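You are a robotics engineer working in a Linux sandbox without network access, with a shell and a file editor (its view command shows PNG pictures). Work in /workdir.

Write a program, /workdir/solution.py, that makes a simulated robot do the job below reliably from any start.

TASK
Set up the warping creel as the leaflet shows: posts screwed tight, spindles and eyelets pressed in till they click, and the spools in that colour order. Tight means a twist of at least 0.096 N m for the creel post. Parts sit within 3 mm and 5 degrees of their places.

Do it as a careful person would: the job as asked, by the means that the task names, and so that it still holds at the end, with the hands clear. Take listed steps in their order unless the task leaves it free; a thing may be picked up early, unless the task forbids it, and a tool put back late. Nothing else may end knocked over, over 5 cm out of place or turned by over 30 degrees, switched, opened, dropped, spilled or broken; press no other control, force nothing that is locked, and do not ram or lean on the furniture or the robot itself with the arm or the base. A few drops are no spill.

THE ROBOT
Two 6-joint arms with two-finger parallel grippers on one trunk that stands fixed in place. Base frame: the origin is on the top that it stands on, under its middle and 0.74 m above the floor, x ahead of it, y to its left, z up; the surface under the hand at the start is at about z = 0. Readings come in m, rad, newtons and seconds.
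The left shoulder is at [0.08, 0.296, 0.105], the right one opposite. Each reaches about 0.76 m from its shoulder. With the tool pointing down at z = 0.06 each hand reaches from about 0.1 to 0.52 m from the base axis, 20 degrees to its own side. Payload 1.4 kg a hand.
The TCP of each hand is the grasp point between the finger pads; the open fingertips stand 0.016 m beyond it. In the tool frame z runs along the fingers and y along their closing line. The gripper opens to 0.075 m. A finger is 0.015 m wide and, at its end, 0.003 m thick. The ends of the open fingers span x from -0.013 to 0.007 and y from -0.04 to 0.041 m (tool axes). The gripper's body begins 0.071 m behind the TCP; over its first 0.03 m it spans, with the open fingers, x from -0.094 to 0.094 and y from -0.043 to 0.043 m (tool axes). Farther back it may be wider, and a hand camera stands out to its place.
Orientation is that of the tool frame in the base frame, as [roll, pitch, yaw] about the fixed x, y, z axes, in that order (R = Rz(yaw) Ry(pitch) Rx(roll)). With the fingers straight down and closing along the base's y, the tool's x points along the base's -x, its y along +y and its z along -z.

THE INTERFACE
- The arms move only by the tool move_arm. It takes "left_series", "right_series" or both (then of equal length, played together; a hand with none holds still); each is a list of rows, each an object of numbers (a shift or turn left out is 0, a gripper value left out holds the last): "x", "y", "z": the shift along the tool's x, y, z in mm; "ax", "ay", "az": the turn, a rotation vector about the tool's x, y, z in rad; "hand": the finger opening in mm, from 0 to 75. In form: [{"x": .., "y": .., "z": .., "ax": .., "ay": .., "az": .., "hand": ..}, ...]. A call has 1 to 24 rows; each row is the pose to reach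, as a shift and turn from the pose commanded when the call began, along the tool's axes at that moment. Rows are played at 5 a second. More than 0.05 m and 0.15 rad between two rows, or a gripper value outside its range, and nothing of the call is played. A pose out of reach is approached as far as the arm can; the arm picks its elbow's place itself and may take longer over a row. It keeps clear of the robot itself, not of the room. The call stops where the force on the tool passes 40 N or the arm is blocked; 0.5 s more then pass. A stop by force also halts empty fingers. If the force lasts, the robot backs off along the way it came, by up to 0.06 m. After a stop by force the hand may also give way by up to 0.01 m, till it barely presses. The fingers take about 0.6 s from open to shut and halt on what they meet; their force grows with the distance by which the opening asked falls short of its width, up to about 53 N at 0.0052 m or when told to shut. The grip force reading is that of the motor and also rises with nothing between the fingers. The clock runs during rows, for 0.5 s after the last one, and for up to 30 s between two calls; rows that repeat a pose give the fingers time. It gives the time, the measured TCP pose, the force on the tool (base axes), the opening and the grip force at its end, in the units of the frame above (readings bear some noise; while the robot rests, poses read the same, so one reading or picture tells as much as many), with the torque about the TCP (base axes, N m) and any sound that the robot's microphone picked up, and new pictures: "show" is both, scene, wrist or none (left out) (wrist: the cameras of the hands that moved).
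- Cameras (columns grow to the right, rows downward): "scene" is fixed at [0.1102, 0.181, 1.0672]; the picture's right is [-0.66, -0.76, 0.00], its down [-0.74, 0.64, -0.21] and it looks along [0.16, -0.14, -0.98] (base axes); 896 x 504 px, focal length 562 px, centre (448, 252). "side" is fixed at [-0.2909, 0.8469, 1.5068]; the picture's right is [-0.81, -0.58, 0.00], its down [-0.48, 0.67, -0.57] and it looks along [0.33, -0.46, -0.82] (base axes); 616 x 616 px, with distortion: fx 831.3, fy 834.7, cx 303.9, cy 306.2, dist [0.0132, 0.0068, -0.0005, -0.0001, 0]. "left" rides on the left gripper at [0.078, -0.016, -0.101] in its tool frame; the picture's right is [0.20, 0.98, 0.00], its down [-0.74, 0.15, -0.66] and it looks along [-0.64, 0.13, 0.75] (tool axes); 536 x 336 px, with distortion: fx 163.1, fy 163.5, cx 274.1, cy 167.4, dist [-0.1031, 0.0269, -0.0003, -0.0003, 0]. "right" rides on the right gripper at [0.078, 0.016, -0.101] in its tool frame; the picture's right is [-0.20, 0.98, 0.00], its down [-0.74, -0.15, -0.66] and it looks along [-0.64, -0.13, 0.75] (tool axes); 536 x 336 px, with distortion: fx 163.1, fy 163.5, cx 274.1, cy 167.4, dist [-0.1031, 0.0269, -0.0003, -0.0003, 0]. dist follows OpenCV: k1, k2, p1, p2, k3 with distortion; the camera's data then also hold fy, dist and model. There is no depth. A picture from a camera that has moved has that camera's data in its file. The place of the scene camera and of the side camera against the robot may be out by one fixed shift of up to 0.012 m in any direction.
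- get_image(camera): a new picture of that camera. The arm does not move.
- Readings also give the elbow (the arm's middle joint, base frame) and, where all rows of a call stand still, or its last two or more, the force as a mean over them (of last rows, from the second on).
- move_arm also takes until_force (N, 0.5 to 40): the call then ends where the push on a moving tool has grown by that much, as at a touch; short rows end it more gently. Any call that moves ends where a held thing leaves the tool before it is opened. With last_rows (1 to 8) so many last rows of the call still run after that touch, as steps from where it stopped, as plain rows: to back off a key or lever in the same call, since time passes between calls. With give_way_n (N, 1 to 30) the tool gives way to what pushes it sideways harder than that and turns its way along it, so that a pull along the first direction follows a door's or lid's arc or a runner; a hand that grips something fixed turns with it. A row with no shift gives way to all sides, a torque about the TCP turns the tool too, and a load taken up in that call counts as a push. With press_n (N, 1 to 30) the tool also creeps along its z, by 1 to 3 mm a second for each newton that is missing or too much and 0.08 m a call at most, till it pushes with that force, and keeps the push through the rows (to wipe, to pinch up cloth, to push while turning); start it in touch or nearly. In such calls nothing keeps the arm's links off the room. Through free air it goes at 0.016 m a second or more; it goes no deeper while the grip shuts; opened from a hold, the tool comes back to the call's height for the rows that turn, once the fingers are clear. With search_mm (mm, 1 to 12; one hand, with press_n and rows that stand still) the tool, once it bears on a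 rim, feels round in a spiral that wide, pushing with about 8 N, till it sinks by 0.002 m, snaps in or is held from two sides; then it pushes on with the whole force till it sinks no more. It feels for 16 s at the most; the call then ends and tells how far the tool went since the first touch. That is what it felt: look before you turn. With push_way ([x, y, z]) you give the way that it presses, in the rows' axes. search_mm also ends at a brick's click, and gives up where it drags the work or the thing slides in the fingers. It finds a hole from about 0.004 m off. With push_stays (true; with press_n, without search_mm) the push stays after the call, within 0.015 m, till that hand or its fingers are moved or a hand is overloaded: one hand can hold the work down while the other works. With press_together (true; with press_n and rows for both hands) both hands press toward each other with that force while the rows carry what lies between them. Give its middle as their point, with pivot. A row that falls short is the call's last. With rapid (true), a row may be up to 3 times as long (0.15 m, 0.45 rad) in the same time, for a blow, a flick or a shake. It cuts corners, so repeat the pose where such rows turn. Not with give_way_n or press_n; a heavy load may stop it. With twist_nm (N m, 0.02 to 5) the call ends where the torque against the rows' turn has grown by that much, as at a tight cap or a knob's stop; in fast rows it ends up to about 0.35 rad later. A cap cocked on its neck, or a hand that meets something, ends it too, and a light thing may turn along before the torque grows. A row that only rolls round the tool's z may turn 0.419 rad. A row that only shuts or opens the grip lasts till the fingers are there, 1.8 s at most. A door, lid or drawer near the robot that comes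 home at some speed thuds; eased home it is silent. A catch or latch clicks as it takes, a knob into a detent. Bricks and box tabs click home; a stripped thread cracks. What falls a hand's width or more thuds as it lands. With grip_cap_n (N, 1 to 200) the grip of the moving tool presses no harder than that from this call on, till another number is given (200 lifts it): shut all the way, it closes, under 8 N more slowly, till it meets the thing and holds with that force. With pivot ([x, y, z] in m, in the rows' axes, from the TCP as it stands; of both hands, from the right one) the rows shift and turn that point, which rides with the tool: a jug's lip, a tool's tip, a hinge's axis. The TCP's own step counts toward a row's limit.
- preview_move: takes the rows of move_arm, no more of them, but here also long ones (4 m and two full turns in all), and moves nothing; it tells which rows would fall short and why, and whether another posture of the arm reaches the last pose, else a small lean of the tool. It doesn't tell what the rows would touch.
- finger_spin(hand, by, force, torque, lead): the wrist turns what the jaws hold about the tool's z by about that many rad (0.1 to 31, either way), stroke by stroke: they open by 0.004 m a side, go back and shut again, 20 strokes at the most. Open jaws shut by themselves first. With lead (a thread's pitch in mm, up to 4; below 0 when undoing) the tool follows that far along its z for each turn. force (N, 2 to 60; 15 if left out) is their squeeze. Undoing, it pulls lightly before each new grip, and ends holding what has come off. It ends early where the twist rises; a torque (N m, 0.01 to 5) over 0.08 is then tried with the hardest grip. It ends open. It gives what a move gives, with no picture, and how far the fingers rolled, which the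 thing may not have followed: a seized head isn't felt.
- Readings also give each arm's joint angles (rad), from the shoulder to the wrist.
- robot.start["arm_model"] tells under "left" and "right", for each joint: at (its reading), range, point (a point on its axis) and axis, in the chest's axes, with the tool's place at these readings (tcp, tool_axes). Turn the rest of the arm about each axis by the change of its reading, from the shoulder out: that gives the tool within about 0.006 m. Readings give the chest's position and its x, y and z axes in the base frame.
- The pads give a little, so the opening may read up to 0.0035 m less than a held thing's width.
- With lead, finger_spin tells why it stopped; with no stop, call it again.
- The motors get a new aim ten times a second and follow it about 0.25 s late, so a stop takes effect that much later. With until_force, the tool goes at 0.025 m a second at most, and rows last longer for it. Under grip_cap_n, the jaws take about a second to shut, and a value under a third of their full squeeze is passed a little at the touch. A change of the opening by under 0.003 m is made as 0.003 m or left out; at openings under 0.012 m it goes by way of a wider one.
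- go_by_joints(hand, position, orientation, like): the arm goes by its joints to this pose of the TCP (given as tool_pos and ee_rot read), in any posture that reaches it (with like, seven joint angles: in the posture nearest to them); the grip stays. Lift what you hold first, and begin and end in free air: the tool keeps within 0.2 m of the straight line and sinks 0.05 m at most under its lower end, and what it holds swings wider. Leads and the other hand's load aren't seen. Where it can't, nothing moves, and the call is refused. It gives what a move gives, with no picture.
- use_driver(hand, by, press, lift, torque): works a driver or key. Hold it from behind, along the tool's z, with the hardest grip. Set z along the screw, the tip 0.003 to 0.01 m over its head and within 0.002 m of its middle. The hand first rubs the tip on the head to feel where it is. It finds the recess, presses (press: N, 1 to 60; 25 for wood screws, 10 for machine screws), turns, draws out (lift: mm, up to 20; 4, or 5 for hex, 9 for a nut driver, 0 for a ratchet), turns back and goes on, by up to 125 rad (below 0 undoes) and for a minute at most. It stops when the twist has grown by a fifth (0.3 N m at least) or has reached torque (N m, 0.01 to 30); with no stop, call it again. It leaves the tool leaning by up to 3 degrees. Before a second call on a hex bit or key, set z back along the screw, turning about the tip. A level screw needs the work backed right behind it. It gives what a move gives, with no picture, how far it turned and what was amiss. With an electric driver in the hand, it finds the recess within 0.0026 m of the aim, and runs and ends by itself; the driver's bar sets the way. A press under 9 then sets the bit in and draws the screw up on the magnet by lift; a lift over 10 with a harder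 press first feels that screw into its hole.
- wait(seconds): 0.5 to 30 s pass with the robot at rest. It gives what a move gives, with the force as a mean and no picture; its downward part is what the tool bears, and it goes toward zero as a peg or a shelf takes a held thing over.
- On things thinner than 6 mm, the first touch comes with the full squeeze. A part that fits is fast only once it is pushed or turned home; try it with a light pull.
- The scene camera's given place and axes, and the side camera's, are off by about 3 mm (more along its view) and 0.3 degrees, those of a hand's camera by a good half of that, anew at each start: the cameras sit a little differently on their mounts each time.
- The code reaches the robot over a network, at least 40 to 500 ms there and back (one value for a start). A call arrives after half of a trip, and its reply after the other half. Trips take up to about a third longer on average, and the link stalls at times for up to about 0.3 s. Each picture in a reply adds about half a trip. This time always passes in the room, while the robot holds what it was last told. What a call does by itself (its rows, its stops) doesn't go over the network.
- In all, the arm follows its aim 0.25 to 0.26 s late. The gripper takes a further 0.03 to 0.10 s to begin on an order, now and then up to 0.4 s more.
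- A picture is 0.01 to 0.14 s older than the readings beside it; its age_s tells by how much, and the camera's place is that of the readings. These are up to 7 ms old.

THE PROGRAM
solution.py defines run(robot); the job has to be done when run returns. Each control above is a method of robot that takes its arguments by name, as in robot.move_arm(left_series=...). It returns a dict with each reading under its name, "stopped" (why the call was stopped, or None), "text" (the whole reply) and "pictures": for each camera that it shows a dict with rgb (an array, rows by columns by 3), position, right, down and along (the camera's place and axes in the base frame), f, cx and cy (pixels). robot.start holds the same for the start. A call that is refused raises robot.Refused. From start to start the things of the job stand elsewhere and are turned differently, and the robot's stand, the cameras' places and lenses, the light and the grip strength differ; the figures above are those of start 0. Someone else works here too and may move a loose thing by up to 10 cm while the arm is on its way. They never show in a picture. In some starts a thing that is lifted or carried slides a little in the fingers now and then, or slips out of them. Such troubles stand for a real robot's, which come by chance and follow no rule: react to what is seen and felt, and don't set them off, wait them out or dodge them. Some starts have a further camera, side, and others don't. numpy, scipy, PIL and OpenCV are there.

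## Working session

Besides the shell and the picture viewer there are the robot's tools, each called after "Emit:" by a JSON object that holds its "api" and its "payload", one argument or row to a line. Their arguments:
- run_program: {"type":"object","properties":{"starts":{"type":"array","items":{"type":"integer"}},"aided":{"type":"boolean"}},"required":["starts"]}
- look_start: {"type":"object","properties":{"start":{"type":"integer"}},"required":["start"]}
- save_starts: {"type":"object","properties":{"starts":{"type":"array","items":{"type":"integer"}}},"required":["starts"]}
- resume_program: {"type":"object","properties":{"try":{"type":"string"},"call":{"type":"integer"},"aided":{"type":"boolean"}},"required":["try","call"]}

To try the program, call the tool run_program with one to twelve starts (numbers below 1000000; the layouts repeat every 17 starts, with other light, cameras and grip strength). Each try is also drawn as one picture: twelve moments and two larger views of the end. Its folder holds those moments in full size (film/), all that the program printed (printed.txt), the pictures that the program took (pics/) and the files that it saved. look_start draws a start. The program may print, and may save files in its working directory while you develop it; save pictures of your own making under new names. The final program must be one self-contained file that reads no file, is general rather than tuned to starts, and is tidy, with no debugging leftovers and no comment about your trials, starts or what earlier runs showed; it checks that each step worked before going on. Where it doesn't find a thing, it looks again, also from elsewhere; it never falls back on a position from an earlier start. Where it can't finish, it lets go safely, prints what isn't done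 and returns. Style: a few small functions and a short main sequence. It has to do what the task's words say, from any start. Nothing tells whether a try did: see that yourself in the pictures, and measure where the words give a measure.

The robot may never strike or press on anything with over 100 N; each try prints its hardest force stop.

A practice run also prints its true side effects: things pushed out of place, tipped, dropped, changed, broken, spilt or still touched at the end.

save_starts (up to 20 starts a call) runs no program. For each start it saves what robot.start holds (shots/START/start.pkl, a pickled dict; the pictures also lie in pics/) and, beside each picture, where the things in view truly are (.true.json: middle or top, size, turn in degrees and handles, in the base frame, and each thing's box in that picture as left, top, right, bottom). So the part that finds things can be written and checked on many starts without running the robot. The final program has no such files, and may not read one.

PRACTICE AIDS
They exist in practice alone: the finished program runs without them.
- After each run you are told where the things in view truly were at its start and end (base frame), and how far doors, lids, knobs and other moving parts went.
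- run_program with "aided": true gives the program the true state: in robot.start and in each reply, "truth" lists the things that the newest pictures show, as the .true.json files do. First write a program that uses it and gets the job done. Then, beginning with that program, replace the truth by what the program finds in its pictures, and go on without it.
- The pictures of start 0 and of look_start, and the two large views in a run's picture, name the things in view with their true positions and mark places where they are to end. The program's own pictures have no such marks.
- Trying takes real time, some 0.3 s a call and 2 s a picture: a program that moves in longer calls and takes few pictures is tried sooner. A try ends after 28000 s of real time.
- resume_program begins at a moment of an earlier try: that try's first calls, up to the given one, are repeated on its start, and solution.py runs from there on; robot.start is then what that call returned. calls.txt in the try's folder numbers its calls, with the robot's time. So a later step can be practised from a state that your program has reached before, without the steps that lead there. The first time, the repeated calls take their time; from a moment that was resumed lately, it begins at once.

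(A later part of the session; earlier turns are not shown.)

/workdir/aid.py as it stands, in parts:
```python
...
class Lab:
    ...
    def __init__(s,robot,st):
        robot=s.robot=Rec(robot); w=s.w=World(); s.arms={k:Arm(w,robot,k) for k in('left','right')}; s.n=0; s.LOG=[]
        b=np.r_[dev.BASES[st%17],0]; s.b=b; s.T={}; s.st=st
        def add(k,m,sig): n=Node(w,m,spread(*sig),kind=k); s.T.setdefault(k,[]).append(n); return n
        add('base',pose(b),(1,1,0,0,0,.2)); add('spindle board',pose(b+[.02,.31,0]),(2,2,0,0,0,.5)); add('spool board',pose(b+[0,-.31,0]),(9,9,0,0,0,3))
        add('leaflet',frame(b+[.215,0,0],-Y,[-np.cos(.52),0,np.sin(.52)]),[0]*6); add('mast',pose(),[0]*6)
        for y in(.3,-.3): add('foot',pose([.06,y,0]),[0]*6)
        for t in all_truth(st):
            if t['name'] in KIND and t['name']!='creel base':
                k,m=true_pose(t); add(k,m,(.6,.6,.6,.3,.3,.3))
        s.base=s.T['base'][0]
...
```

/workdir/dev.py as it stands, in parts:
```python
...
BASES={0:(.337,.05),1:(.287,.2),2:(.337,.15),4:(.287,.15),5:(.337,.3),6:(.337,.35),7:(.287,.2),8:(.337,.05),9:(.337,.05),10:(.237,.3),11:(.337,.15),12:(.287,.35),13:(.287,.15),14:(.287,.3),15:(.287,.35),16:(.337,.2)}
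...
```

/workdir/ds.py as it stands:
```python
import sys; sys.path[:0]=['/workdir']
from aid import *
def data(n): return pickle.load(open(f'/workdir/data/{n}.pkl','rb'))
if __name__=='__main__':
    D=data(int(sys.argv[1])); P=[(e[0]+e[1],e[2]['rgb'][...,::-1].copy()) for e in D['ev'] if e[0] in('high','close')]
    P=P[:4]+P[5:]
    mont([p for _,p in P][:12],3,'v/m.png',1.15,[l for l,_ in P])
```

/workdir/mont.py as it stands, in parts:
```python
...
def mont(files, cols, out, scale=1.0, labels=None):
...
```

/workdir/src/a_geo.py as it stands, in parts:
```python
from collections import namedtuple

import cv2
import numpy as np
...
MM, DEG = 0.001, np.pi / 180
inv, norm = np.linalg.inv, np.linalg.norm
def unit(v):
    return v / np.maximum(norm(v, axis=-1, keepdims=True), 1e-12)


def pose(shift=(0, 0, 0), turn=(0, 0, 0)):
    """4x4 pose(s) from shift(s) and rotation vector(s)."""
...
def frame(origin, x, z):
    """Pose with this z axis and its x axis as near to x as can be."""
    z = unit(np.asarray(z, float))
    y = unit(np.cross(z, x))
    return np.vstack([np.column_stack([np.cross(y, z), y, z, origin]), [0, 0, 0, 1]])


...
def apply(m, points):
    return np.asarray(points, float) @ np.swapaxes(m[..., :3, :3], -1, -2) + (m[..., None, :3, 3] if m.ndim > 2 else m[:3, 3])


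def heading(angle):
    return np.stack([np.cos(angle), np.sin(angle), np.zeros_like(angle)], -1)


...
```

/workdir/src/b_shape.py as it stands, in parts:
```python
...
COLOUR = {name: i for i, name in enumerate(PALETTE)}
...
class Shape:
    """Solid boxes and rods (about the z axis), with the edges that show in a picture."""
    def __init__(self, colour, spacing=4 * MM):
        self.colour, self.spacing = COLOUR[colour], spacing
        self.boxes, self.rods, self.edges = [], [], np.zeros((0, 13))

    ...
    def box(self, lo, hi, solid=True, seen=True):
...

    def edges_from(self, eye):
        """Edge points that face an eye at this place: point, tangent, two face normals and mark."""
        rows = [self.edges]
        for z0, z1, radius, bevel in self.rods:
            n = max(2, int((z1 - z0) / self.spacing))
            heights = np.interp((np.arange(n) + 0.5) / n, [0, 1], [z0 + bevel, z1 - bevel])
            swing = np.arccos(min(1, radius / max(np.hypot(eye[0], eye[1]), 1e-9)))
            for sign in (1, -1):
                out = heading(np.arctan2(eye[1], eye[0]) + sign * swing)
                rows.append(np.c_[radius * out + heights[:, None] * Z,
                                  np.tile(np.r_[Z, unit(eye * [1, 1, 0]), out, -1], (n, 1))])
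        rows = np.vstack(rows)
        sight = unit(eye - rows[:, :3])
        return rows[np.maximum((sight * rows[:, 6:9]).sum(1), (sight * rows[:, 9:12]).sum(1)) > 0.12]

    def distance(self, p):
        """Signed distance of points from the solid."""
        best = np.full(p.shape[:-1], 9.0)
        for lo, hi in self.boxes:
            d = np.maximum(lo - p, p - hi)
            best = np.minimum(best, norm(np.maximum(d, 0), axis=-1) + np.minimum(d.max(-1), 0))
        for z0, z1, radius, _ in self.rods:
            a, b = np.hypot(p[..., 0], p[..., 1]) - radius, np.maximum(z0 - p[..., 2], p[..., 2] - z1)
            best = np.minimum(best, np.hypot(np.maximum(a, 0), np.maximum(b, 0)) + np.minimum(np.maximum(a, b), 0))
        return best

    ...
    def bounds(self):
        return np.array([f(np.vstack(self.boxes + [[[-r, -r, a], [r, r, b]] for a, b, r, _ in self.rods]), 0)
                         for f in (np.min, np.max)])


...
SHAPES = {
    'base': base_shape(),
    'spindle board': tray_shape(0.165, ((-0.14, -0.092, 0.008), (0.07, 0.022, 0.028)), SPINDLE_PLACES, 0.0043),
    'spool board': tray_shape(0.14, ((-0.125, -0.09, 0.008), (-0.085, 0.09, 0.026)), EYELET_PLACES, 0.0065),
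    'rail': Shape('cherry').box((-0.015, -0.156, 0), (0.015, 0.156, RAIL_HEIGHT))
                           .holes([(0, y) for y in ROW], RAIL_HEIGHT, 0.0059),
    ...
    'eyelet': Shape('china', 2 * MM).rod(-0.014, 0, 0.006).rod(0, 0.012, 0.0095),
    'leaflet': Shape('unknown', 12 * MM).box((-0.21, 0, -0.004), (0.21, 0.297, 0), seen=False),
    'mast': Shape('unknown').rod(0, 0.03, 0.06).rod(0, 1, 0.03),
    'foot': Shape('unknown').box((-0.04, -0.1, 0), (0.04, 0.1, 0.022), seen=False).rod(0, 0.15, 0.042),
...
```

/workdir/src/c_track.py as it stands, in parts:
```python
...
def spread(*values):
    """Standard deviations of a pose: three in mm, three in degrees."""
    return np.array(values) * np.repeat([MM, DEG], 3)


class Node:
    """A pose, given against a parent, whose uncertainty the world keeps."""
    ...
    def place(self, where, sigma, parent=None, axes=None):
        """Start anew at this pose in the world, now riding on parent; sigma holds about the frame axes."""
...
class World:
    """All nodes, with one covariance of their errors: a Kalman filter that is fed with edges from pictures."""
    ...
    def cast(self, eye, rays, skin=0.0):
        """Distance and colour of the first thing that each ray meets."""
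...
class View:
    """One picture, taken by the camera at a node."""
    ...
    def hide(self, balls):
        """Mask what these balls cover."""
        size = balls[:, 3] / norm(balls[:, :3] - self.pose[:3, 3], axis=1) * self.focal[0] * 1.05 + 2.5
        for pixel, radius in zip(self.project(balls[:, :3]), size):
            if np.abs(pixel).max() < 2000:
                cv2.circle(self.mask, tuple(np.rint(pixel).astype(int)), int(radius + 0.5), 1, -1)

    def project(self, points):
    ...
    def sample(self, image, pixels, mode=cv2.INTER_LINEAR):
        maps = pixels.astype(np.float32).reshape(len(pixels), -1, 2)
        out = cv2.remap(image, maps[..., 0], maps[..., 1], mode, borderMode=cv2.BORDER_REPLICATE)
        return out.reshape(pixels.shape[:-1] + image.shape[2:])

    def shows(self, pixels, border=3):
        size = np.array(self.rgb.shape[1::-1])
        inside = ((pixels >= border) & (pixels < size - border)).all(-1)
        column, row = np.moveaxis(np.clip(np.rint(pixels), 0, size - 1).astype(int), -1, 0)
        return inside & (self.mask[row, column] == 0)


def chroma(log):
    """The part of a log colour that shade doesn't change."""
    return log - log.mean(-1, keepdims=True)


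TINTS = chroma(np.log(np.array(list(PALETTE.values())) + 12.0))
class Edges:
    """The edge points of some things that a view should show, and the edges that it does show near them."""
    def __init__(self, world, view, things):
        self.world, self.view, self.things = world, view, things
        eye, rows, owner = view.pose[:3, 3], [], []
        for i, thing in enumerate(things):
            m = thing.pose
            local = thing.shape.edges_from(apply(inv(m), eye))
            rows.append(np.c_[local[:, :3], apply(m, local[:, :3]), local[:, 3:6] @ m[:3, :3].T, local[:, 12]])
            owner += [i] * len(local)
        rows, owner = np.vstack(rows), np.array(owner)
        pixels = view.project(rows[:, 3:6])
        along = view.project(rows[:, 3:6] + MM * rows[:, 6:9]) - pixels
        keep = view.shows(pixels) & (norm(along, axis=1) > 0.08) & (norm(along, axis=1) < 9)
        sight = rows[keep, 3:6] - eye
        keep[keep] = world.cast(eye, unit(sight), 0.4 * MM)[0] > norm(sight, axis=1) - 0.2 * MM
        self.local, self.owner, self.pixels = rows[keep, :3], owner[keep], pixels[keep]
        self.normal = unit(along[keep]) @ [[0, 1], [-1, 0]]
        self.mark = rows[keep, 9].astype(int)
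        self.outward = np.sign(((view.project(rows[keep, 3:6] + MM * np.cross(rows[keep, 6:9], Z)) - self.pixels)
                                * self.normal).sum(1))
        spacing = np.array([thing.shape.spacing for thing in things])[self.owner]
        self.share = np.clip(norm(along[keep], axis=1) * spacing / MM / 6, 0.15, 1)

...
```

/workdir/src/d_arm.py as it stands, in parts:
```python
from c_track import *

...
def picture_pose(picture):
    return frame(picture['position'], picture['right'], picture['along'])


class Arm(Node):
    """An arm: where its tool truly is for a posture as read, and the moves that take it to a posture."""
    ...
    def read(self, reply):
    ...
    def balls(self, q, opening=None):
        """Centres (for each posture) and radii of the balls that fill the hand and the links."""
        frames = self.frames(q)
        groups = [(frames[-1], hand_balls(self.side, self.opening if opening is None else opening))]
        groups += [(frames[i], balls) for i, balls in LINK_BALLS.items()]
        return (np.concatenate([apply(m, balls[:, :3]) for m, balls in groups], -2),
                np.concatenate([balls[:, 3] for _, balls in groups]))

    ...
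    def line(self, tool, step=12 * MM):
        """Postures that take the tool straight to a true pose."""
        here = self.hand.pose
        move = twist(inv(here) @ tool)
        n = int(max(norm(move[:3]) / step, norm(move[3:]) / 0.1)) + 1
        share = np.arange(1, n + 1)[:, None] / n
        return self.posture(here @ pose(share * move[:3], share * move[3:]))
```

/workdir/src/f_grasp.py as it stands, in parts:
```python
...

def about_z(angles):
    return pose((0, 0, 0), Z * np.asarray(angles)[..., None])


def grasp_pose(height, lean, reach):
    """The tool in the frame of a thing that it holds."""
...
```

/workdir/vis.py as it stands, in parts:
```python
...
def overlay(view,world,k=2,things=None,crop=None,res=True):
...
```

View /workdir/v/m.png

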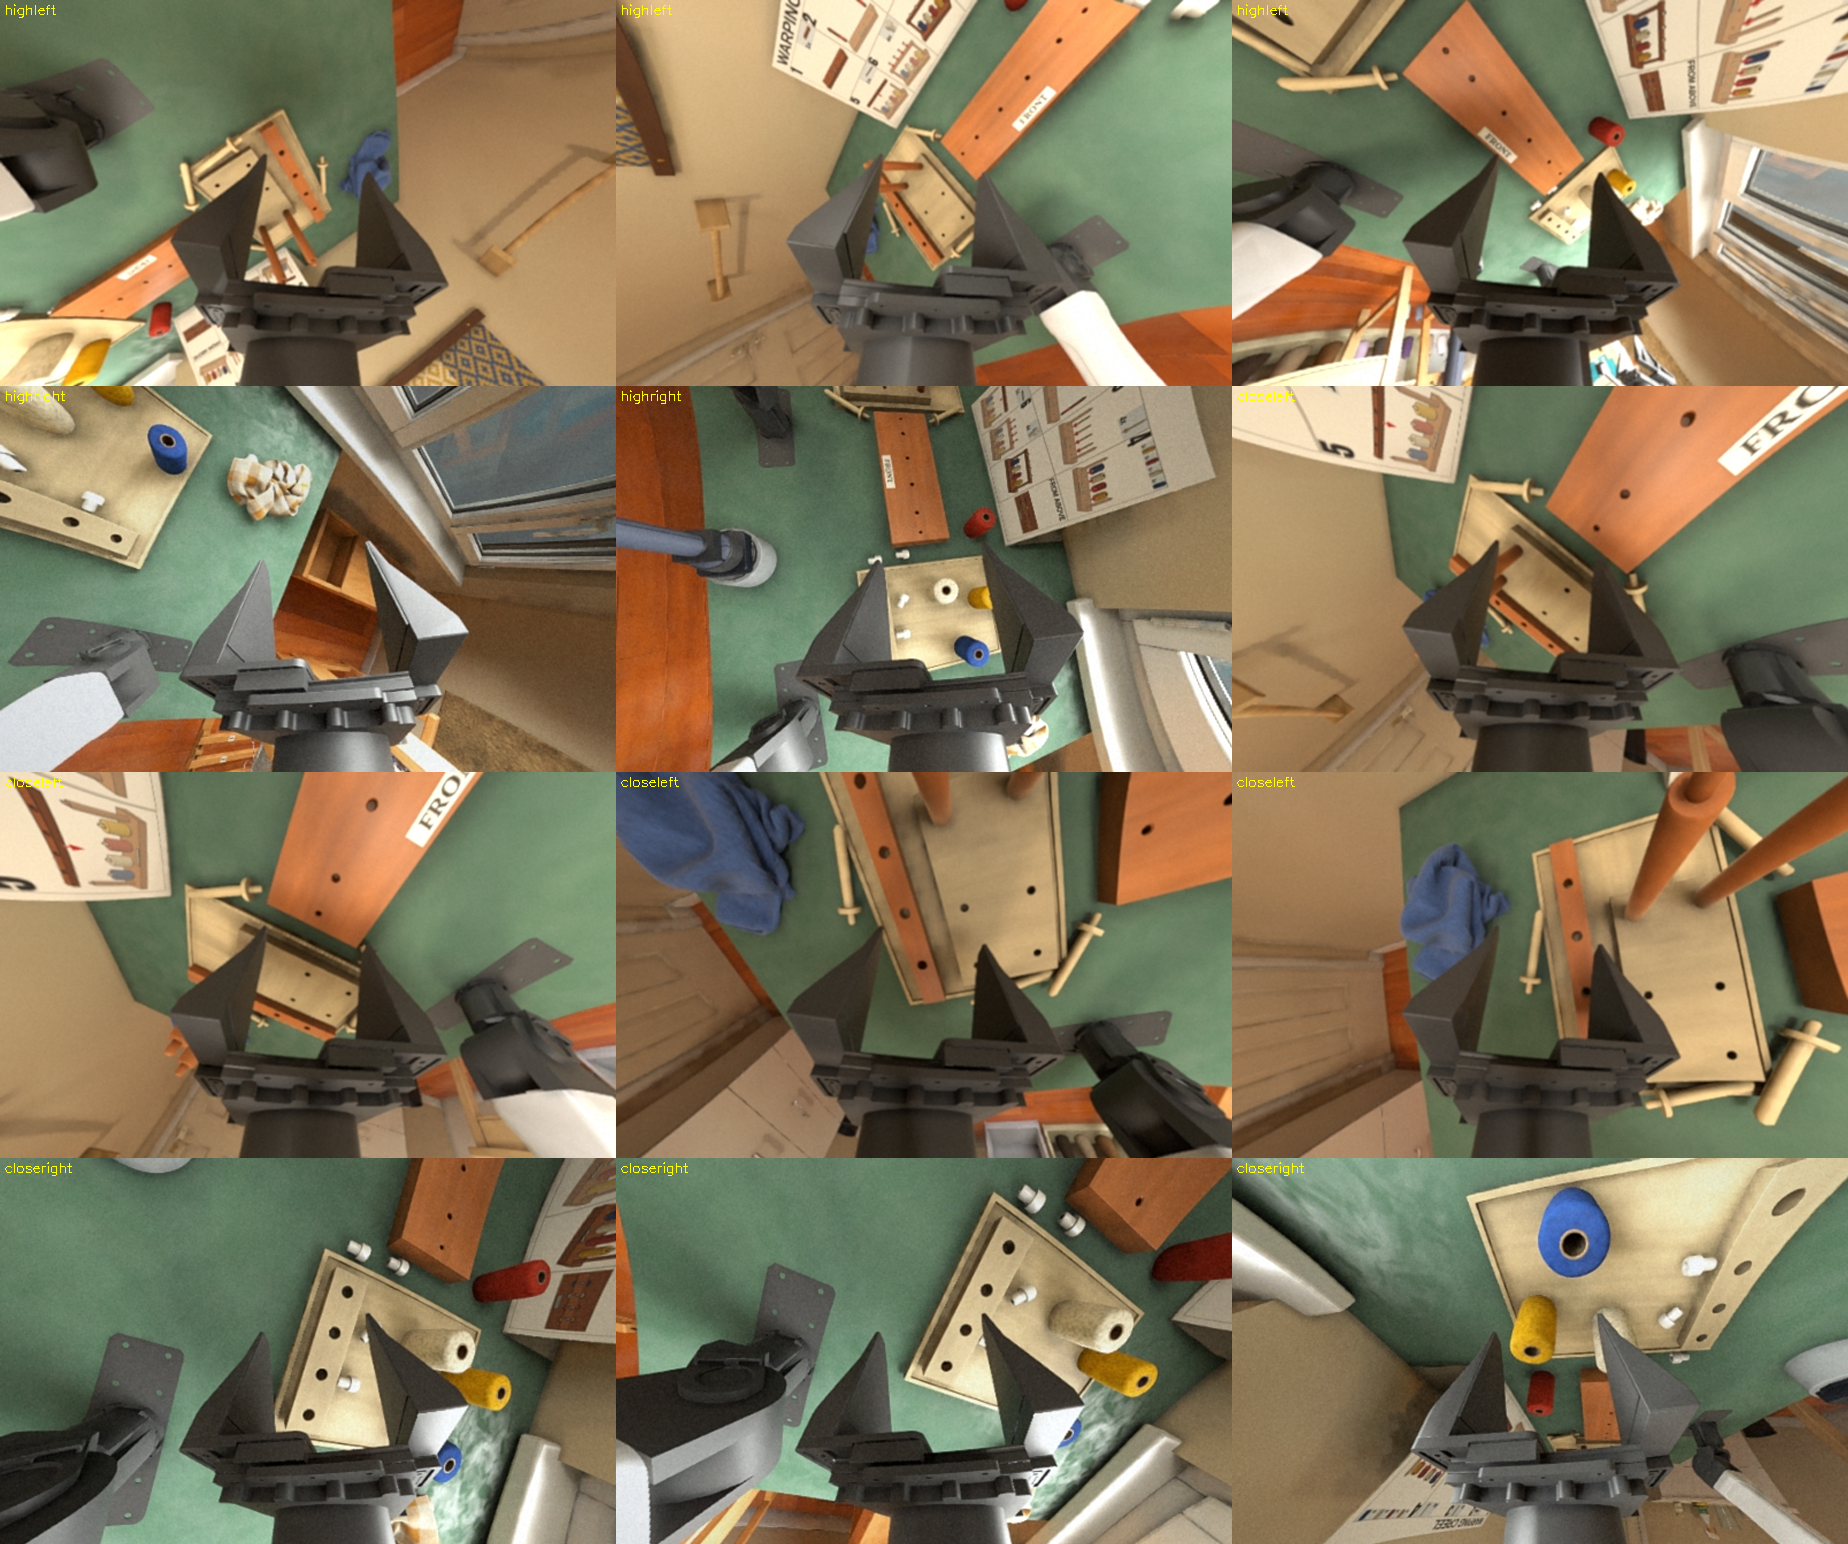

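```bash
cd /workdir && python3 - <<'E'
import re
s=open('src/b_shape.py').read()
s=s.replace("""    'leaflet': Shape('unknown', 12 * MM).box((-0.21, 0, -0.004), (0.21, 0.297, 0), seen=False),
""","""    'leaflet': Shape('label', 12 * MM).box((0, -0.21, 0), (0.002, 0.21, 0.297)),
    'wall': Shape('unknown').box((0.15, -1, 0), (0.5, 1, 1), seen=False),
    'unseen': Shape('unknown').box((0.2, -1, 0), (1, 1, 0.2), seen=False).box((0.48, -1, 0), (1, 1, 0.3), seen=False)
                              .box((0.58, -1, 0), (1, 1, 1), seen=False),
""")
open('src/b_shape.py','w').write(s)
s=open('aid.py').read()
s=s.replace("frame(b+[.215,0,0],-Y,[-np.cos(.52),0,np.sin(.52)])","pose(b+[.215,0,0],Y*.52)")
open('aid.py','w').write(s)
s=open('src/a_geo.py').read()
s=s.replace('''def heading(angle):''','''def about_z(angles):
    return pose((0, 0, 0), Z * np.asarray(angles)[..., None])


def heading(angle):''')
open('src/a_geo.py','w').write(s)
s=open('src/f_grasp.py').read()
s=s.replace('''def about_z(angles):
    return pose((0, 0, 0), Z * np.asarray(angles)[..., None])


''','')
open('src/f_grasp.py','w').write(s)
E
cat > src/c2_find.py <<'E'
from c_track import *

# ---------------------------------------------------------------- finding things in pictures

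COLOURS = ('blue', 'white', 'red', 'yellow')
UPRIGHT, LYING, UPSIDE_DOWN = (0, 0), (90 * DEG, 7 * DEG), (180 * DEG, 0)
# The tilts (with their spread) at which a kind of thing may be met.
STANCES = {'leaflet': [(30 * DEG, 1 * DEG)], 'post': [UPRIGHT, LYING], 'spindle': [LYING, LYING, LYING, UPRIGHT],
           'eyelet': [LYING, LYING, LYING, UPRIGHT, UPSIDE_DOWN], **dict.fromkeys(COLOURS, [UPRIGHT, UPRIGHT, LYING])}
FIELD = np.array([[-0.05, -0.65], [0.68, 1.0]])


class Ground:
    """The height of the table and of the flat things on it."""

    def __init__(self, world):
        self.heights = np.zeros(np.ceil((FIELD[1] - FIELD[0]) / MM).astype(int)[::-1], np.float32)
        tops = [apply(thing.pose, [(lo[0], lo[1], hi[2]), (hi[0], lo[1], hi[2]), hi, (lo[0], hi[1], hi[2])])
                for thing in world.things if thing.pose[2, 2] > 0.99 and thing.shape.seen for lo, hi in thing.shape.boxes]
        for top in sorted(tops, key=lambda top: top[0, 2]):
            cv2.fillConvexPoly(self.heights, np.rint((top[:, :2] - FIELD[0]) / MM).astype(np.int32), float(top[:, 2].mean()))

    def at(self, points):
        cell = np.clip((points[..., :2] - FIELD[0]) / MM, 0, np.array(self.heights.shape[::-1]) - 1).astype(int)
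        return self.heights[cell[..., 1], cell[..., 0]]

    def rest(self, shape, places):
        """Poses of a shape let down at places (x, y, yaw, tilt); an upright peg is taken to stand in a hole."""
        m = pose(places[:, :3] * [1, 1, 0], Z * places[:, 2:3]) @ pose((0, 0, 0), Y * places[:, 3:])
        if shape.rods:
            z, radius = np.array([(z, r) for z0, z1, r, _ in shape.rods for z in np.linspace(z0, z1, 5)]).T
            axis = apply(m, z[:, None] * Z)
            m[:, 2, 3] = (self.at(axis) + radius * np.abs(np.sin(places[:, 3:])) - axis[..., 2]).max(1)
        m[:, 2, 3] = np.where(np.cos(places[:, 3]) > 0.8, self.at(places), m[:, 2, 3])
        return m


class Clues:
    """The edges of a view that the known things don't account for, next to pixels of a shape's colour."""

    def __init__(self, world, view, shape):
        self.view, self.shape = view, shape
        height, width = view.mask.shape
        grid = np.stack(np.meshgrid(np.arange(2, width, 4.0), np.arange(2, height, 4.0)), -1)
        rays = view.rays(grid)
        depth, colour = world.cast(view.pose[:3, 3], rays)
        ends = view.pose[:3, 3] + rays * np.minimum(depth, 9)[:, None]
        within = ((ends[:, :2] > FIELD[0]) & (ends[:, :2] < FIELD[1])).all(1)
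        self.depth, self.within = (cv2.resize(a.reshape(grid.shape[:2]).astype(np.float32), (width, height), interpolation=cv2.INTER_NEAREST)
                                   for a in (np.minimum(depth, 9), within))
        tint = chroma(cv2.GaussianBlur(view.log, (0, 0), 0.8))
        green = tint[(tint[..., 1] > np.maximum(tint[..., 0], tint[..., 2]) + 0.04) & (self.within > 0)]
        tint -= np.median(green, 0) - TINTS[COLOUR['table']] if len(green) > 500 else 0
        misses = np.stack([np.square(tint - other).sum(2) for other in TINTS[:COLOUR['unknown']]])
        own = misses[shape.colour] / (0.12 + 0.2 * norm(TINTS[shape.colour])) ** 2
        self.likeness = np.exp(-0.5 * own - 0.5 * (misses[shape.colour] - misses.min(0)) / 0.15 ** 2).astype(np.float32)
        dx, dy = (cv2.Scharr(view.log, -1, *order) / 32 for order in ((1, 0), (0, 1)))
        field = np.stack([(dx * dx - dy * dy).sum(2), 2 * (dx * dy).sum(2)], -1) / ((dx * dx + dy * dy).sum(2) + 0.07 ** 2)[..., None]
        self.known = view.mask.copy()
        known = [thing for thing in world.things if thing.shape.seen]
        if known:
            edges = Edges(world, view, known)
            for pixel, normal, length in zip(edges.pixels, edges.normal, edges.length):
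                ends = np.rint(pixel + np.outer([-0.6, 0.6], normal[::-1] * [1, -1]) * length).astype(int)
                cv2.line(self.known, tuple(ends[0]), tuple(ends[1]), 1, 3)
        field *= (cv2.dilate(self.likeness, np.ones((5, 5))) * (self.known == 0))[..., None]
        self.fields = {blur: np.clip(cv2.GaussianBlur(field, (0, 0), blur) * (0.75 + 0.6 * blur), -1, 1) for blur in (0.7, 1.5, 3)}

    def support(self, poses, blur):
        """For each pose the length of outline that the view should show, and how much of it it does show."""
        view, rows = self.view, self.shape.sketch
        eye = np.einsum('nji,nj->ni', poses[:, :3, :3], view.pose[:3, 3] - poses[:, :3, 3])
        if self.shape.rods:
            poses, eye = poses @ about_z(np.arctan2(eye[:, 1], eye[:, 0])), np.c_[norm(eye[:, :2], axis=1), 0 * eye[:, 0], eye[:, 2]]
        sight = eye[:, None] - rows[:, :3]
        distance = norm(sight, axis=2)
        facing = np.maximum((sight * rows[:, 6:9]).sum(2), (sight * rows[:, 9:12]).sum(2)) > 0.12 * distance
        pixels = view.project(apply(poses, rows[:, :3]))
        along = view.project(apply(poses, rows[:, :3] + rows[:, 3:6])) - pixels
        length = norm(along, axis=2) + 1e-6
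        c, s = np.moveaxis(along, -1, 0) / length
        shown = facing & view.shows(pixels) & (view.sample(self.depth, pixels, cv2.INTER_NEAREST) > distance - 0.02)
        weight = shown * np.minimum(length, 6) / 6
        field = view.sample(self.fields[blur], pixels)
        response = field[..., 0] * (s * s - c * c) - field[..., 1] * 2 * c * s
        return np.stack([weight.sum(1), (weight * response).sum(1)])

    def guesses(self, ground, stances, rng, n=1500):
        """Places at which a random piece of the shape's outline would lie on a random edge of the view."""
        view, field = self.view, self.fields[1.5]
        odds = (np.square(field).sum(2) * self.within).ravel().astype(float) + 1e-12
        row, column = np.unravel_index(rng.choice(len(odds), n, p=odds / odds.sum()), self.within.shape)
        pixels, angle = np.c_[column, row].astype(float), np.arctan2(*field[row, column].T[::-1]) / 2 + np.pi / 2
        rays, beside = view.rays(pixels), view.rays(pixels + heading(angle)[:, :2])
        rays, beside = (r / np.maximum(-r[:, 2:], 0.05) for r in (rays, beside))
        tilt, sway = np.array(stances)[rng.integers(len(stances), size=n)].T
        tilt = tilt + sway * rng.normal(size=n)
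        piece = self.shape.sketch[rng.integers(len(self.shape.sketch), size=n)]
        tangent = np.einsum('nij,nj->ni', pose((0, 0, 0), Y * tilt[:, None])[:, :3, :3], piece[:, 3:6])
        yaw = np.arctan2(*(beside - rays).T[1::-1]) - np.arctan2(*tangent.T[1::-1]) + np.pi * rng.integers(2, size=n)
        places = np.c_[view.pose[:2, 3] + rays[:, :2] * view.pose[2, 3], yaw, tilt]
        for _ in range(2):
            points = apply(ground.rest(self.shape, places), piece[:, None, :3])[:, 0]
            places[:, :2] += view.pose[:2, 3] + rays[:, :2] * (view.pose[2, 3] - points[:, 2:]) - points[:, :2]
        return places, sway


def search(world, views, kind, keep=48):
    """Likely poses of a kind of thing that isn't yet known, the best first, with the outline expected and shown."""
    shape, ground, rng = SHAPES[kind], Ground(world), np.random.default_rng(len(world.cov))
    clues, (lo, hi) = [Clues(world, view, shape) for view in views], shape.bounds()

    def support(places, blur, among=clues):
        poses = ground.rest(shape, places)
        return sum(clue.support(poses, blur) for clue in among) * ((places[:, :2] > FIELD[0]) & (places[:, :2] < FIELD[1])).all(1)

    def merit(*arguments):
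        return [-0.2, 1] @ support(*arguments)

    def best(places, merits, n):
        """The best places, no two of them alike."""
        marks, chosen = apply(ground.rest(shape, places), [hi * Z, lo * Z] if shape.rods else [lo, hi]), []
        for i in np.argsort(-merits):
            if len(chosen) < n and (norm(marks[chosen] - marks[i], axis=2).max(1) > 0.008 + 0.08 * norm(hi - lo)).all():
                chosen.append(i)
        return chosen

    seeds = []
    for clue in clues:
        places, sway = clue.guesses(ground, STANCES.get(kind, [UPRIGHT]), rng)
        seeds.append(np.c_[places, sway][best(places, merit(places, 1.5, [clue]), keep)])
    places, sway = np.split(np.vstack(seeds), [4], 1)
    for blur, step, n in ((3, 5, 2 * keep), (3, 3.5, keep), (1.5, 2.5, keep), (1.5, 1.5, keep // 2), (0.7, 1, keep // 2), (0.7, 0.5, keep // 3)):
        chosen = best(places, merit(places, blur), n)
        places, sway = places[chosen], sway[chosen]
        for _ in range(2):
            moves = rng.normal(size=(len(places), 8, 4)) * step * MM * [1, 1, 1.5 / norm(hi - lo), 200] * np.c_[np.ones((len(sway), 3)), sway][:, None]
            moves[:, 0] = 0
            tries = places[:, None] + moves
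            places = tries[np.arange(len(places)), merit(tries.reshape(-1, 4), blur).reshape(len(places), -1).argmax(1)]
    places = places[best(places, merit(places, 0.7), keep)]
    return ground.rest(shape, places), support(places, 0.7).T
E
python3 - <<'E'
s=open('/workdir/src/b_shape.py').read()
s=s.replace('''    def distance(self, p):
        """Signed''','''    @cached_property
    def sketch(self):
        """A few points of the outline as seen from along x; each tangent is as long as the piece that it stands for."""
        rows = np.vstack([self.edges, self.flanks(9 * X)])
        every = len(rows) // 70 + 1
        rows[:, 3:6] *= every * self.spacing * np.where(rows[:, 5:6] == 0, 0.7 if self.rods else 1, 1)
        return rows[::every]

    def distance(self, p):
        """Signed''')
s=s.replace('''    def edges_from(self, eye):
        """Edge points that face an eye at this place: point, tangent, two face normals and mark."""
        rows = [self.edges]
''','''    def flanks(self, eye):
        """Edge points where the rods turn away from an eye at this place."""
        rows = [self.edges[:0]]
''')
s=s.replace('''        rows = np.vstack(rows)
        sight = unit(eye - rows[:, :3])''','''        return np.vstack(rows)

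    def edges_from(self, eye):
        """Edge points that face an eye at this place: point, tangent, two face normals and mark."""
        rows = np.vstack([self.edges, self.flanks(eye)])
        sight = unit(eye - rows[:, :3])''')
s=s.replace("self.colour, self.spacing = COLOUR[colour], spacing","self.colour, self.spacing, self.seen = COLOUR[colour], spacing, colour != 'unknown'")
open('/workdir/src/b_shape.py','w').write(s)
s=open('/workdir/src/a_geo.py').read()
s=s.replace("from collections import namedtuple\n","from collections import namedtuple\nfrom functools import cached_property\n")
open('/workdir/src/a_geo.py','w').write(s)
s=open('/workdir/src/c_track.py').read()
s=s.replace("        self.share = np.clip(norm(along[keep], axis=1) * spacing / MM / 6, 0.15, 1)","        self.length = norm(along[keep], axis=1) * spacing / MM\n        self.share = np.clip(self.length / 6, 0.15, 1)")
open('/workdir/src/c_track.py','w').write(s)
s=open('/workdir/src/d_arm.py').read()
s=s.replace("from c_track import *","from c2_find import *")
open('/workdir/src/d_arm.py','w').write(s)
E
cat > d1.py <<'E'
from ds import *
# big things from the scene view alone
for n in map(int,sys.argv[1:]):
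    D=data(n); w=World()
    class R: start=D['start']
    arms={k:Arm(w,R,k) for k in('left','right')}
    for e in D['ev']:
        if e[0]=='read': arms[e[1]].aim=e[2]; arms[e[1]].read(e[3])
        if e[0]=='scene': p=e[2]; break
    else: p=D['start']['pictures']['scene']; w=World(); arms={k:Arm(w,R,k) for k in('left','right')}
    v=View(p,Node(w,picture_pose(p),spread(7,7,7,.3,.3,.3)))
    for a in arms.values(): v.hide(np.c_[a.balls(a.q)])
    b=np.r_[dev.BASES[n],0]; out=[]
    for kind,off in(('base',[0,0,0]),('spindle board',[.02,.31,0]),('spool board',[0,-.31,0]),('leaflet',[.215,0,0])):
        t=time.time(); P,S=search(w,[v],kind)
        m=P[0]; out.append('%s d %s yaw %.0f  %s | %s %.1fs'%(kind[:5],((m[:3,3]-b-off)*1000)[:2].round(),np.arctan2(m[1,0],m[0,0])/DEG,'%.0f %.2f'%(S[0,0],S[0,1]/S[0,0]),'%.0f %.2f'%(S[1,0],S[1,1]/S[1,0]),time.time()-t))
        Node(w,m,spread(9,9,0,0,0,2),kind=kind)
    print(n,' ;  '.join(out))
    cv2.imwrite('v/s%d.png'%n,overlay(v,w,1))
E
python3 d1.py 0 1 2 4 5 6 7 8 9 10 11 12 14 15 16
```

```text
0 base d [2. 1.] yaw 0  53 0.62 | 52 0.60 0.4s ;  spind d [2. 3.] yaw -0  50 0.82 | 50 0.47 0.3s ;  spool d [ 3. -1.] yaw 1  53 0.70 | 44 0.36 0.3s ;  leafl d [ 7. -6.] yaw 2  19 0.79 | 19 0.65 0.3s
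1 base d [ 1. -0.] yaw 0  37 0.53 | 31 0.45 0.3s ;  spind d [2. 1.] yaw -0  31 0.78 | 35 0.50 0.4s ;  spool d [-0. -2.] yaw 0  53 0.63 | 30 0.45 0.3s ;  leafl d [14. 14.] yaw -2  39 0.68 | 21 0.71 0.3s
2 base d [6. 4.] yaw 0  52 0.65 | 52 0.62 0.3s ;  spind d [7. 6.] yaw -0  37 0.78 | 40 0.46 0.3s ;  spool d [6. 2.] yaw 0  46 0.54 | 46 0.34 0.3s ;  leafl d [-191. -729.] yaw 89  15 0.74 | 19 0.58 0.3s
4 base d [-4. -3.] yaw 0  53 0.45 | 52 0.44 0.4s ;  spind d [-4. -3.] yaw 0  43 0.67 | 45 0.36 0.3s ;  spool d [-2.  4.] yaw 4  41 0.68 | 41 0.37 0.3s ;  leafl d [ -7. -87.] yaw 3  39 0.75 | 25 0.72 0.3s
5 base d [2. 6.] yaw 0  42 0.47 | 17 0.41 0.3s ;  spind d [2. 8.] yaw 0  43 0.70 | 36 0.43 0.3s ;  spool d [ 2. 11.] yaw 4  37 0.41 | 41 0.35 0.3s ;  leafl d [ -2. -92.] yaw -0  39 0.70 | 39 0.60 0.3s
6 base d [11. -6.] yaw 0  53 0.75 | 54 0.68 0.3s ;  spind d [12. -5.] yaw 0  26 0.74 | 37 0.55 0.3s ;  spool d [-2.  3.] yaw 6  46 0.35 | 54 0.33 0.3s ;  leafl d [ 10. -55.] yaw 1  39 0.74 | 45 0.50 0.3s
7 base d [429.  88.] yaw -89  0 nan | 0 nan 0.3s ;  spind d [ 8. 14.] yaw -0  39 0.64 | 43 0.37 0.3s ;  spool d [6. 9.] yaw 1  37 0.68 | 37 0.44 0.4s ;  leafl d [7. 1.] yaw 1  39 0.76 | 37 0.44 0.3s
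8 base d [ 1. -3.] yaw 0  53 0.61 | 52 0.41 0.3s ;  spind d [0. 0.] yaw 0  35 0.64 | 39 0.35 0.3s ;  spool d [-0. -8.] yaw -1  48 0.60 | 54 0.30 0.3s ;  leafl d [ 29. -59.] yaw -176  24 0.56 | 32 0.40 0.4s
9 base d [10. -6.] yaw 0  53 0.63 | 52 0.57 0.3s ;  spind d [11. -5.] yaw -1  27 0.73 | 38 0.45 0.3s ;  spool d [ 6. -8.] yaw -1  44 0.71 | 32 0.49 0.3s ;  leafl d [14. -5.] yaw -3  24 0.81 | 19 0.71 0.3s
10 base d [-142. -928.] yaw 20  17 0.61 | 50 0.32 0.3s ;  spind d [ 5. -2.] yaw -1  40 0.69 | 40 0.44 0.3s ;  spool d [ 5. 26.] yaw -0  41 0.39 | 49 0.33 0.3s ;  leafl d [ 2. 99.] yaw 1  39 0.51 | 25 0.59 0.3s
11 base d [9. 1.] yaw 0  52 0.68 | 52 0.62 0.3s ;  spind d [9. 2.] yaw -0  43 0.80 | 47 0.39 0.3s ;  spool d [12. -3.] yaw -1  44 0.61 | 38 0.42 0.3s ;  leafl d [19. 24.] yaw -1  35 0.74 | 29 0.59 0.3s
12 base d [ 105. -808.] yaw 92  57 0.31 | 53 0.32 0.3s ;  spind d [-6. -2.] yaw -1  47 0.60 | 48 0.40 0.3s ;  spool d [-6. -3.] yaw 0  50 0.66 | 52 0.47 0.3s ;  leafl d [ 157. -799.] yaw -179  31 0.78 | 31 0.69 0.3s
14 base d [4. 2.] yaw -180  32 0.55 | 36 0.34 0.3s ;  spind d [4. 3.] yaw -1  48 0.75 | 49 0.46 0.3s ;  spool d [-0. -3.] yaw -3  52 0.60 | 54 0.35 0.4s ;  leafl d [  8. -51.] yaw 2  35 0.73 | 25 0.66 0.3s
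15 base d [ 272. -869.] yaw 2  36 0.33 | 12 0.52 0.3s ;  spind d [5. 8.] yaw 2  42 0.59 | 46 0.42 0.3s ;  spool d [22. 13.] yaw 5  52 0.69 | 38 0.46 0.3s ;  leafl d [-162. -699.] yaw 90  21 0.77 | 18 0.81 0.3s
16 base d [3. 5.] yaw -0  53 0.66 | 52 0.65 0.3s ;  spind d [4. 8.] yaw -0  44 0.74 | 45 0.51 0.3s ;  spool d [2. 3.] yaw 0  46 0.67 | 46 0.36 0.3s ;  leafl d [10. -7.] yaw 0  39 0.73 | 37 0.55 0.3s/workdir/d1.py:16: RuntimeWarning: invalid value encountered in scalar divide
  m=P[0]; out.append('%s d %s yaw %.0f  %s | %s %.1fs'%(kind[:5],((m[:3,3]-b-off)*1000)[:2].round(),np.arctan2(m[1,0],m[0,0])/DEG,'%.0f %.2f'%(S[0,0],S[0,1]/S[0,0]),'%.0f %.2f'%(S[1,0],S[1,1]/S[1,0]),time.time()-t))
```

```bash
cd /workdir && cat > d2.py <<'E'
from ds import *
ims=[]
for n in map(int,sys.argv[2:]):
    D=data(n); w=World(); p=[e[2] for e in D['ev'] if e[0]=='scene'][0]
    v=View(p,Node(w,picture_pose(p),spread(7,7,7,.3,.3,.3)))
    c=Clues(w,v,SHAPES[sys.argv[1]])
    ims+=[cv2.imread('v/s%d.png'%n),cv2.cvtColor((c.likeness*255).astype(np.uint8),cv2.COLOR_GRAY2BGR)]
    px=v.project(np.r_[dev.BASES[n],.034]+np.array([[.03,y,0] for y in(-.12,0,.12)])); print(n,v.sample(v.rgb,px).ravel(),chroma(v.sample(v.log,px)).ravel())
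print(TINTS[:4])
mont(ims,2,'v/m.png',.8)
E
python3 d2.py base 7 10 12 15
```

```text
7 [223 153 106 215 142  94 199 127  81] [ 0.35 -0.01 -0.34  0.38 -0.01 -0.37  0.41 -0.   -0.41]
10 [203 123  76 104  98  92  72  66  60] [ 0.45 -0.01 -0.44  0.06  0.   -0.06  0.07  0.01 -0.08]
12 [197 121  64 204 129  72  86  83  68] [ 0.49  0.04 -0.52  0.46  0.03 -0.48  0.08  0.04 -0.12]
15 [196 123  71 189 114  65  64  54  42] [ 0.45  0.02 -0.47  0.47  0.01 -0.48  0.17  0.02 -0.18]
[[-0.11  0.16 -0.05]
 [ 0.51 -0.01 -0.5 ]
 [ 0.2   0.06 -0.26]
 [ 0.05  0.   -0.05]]
```

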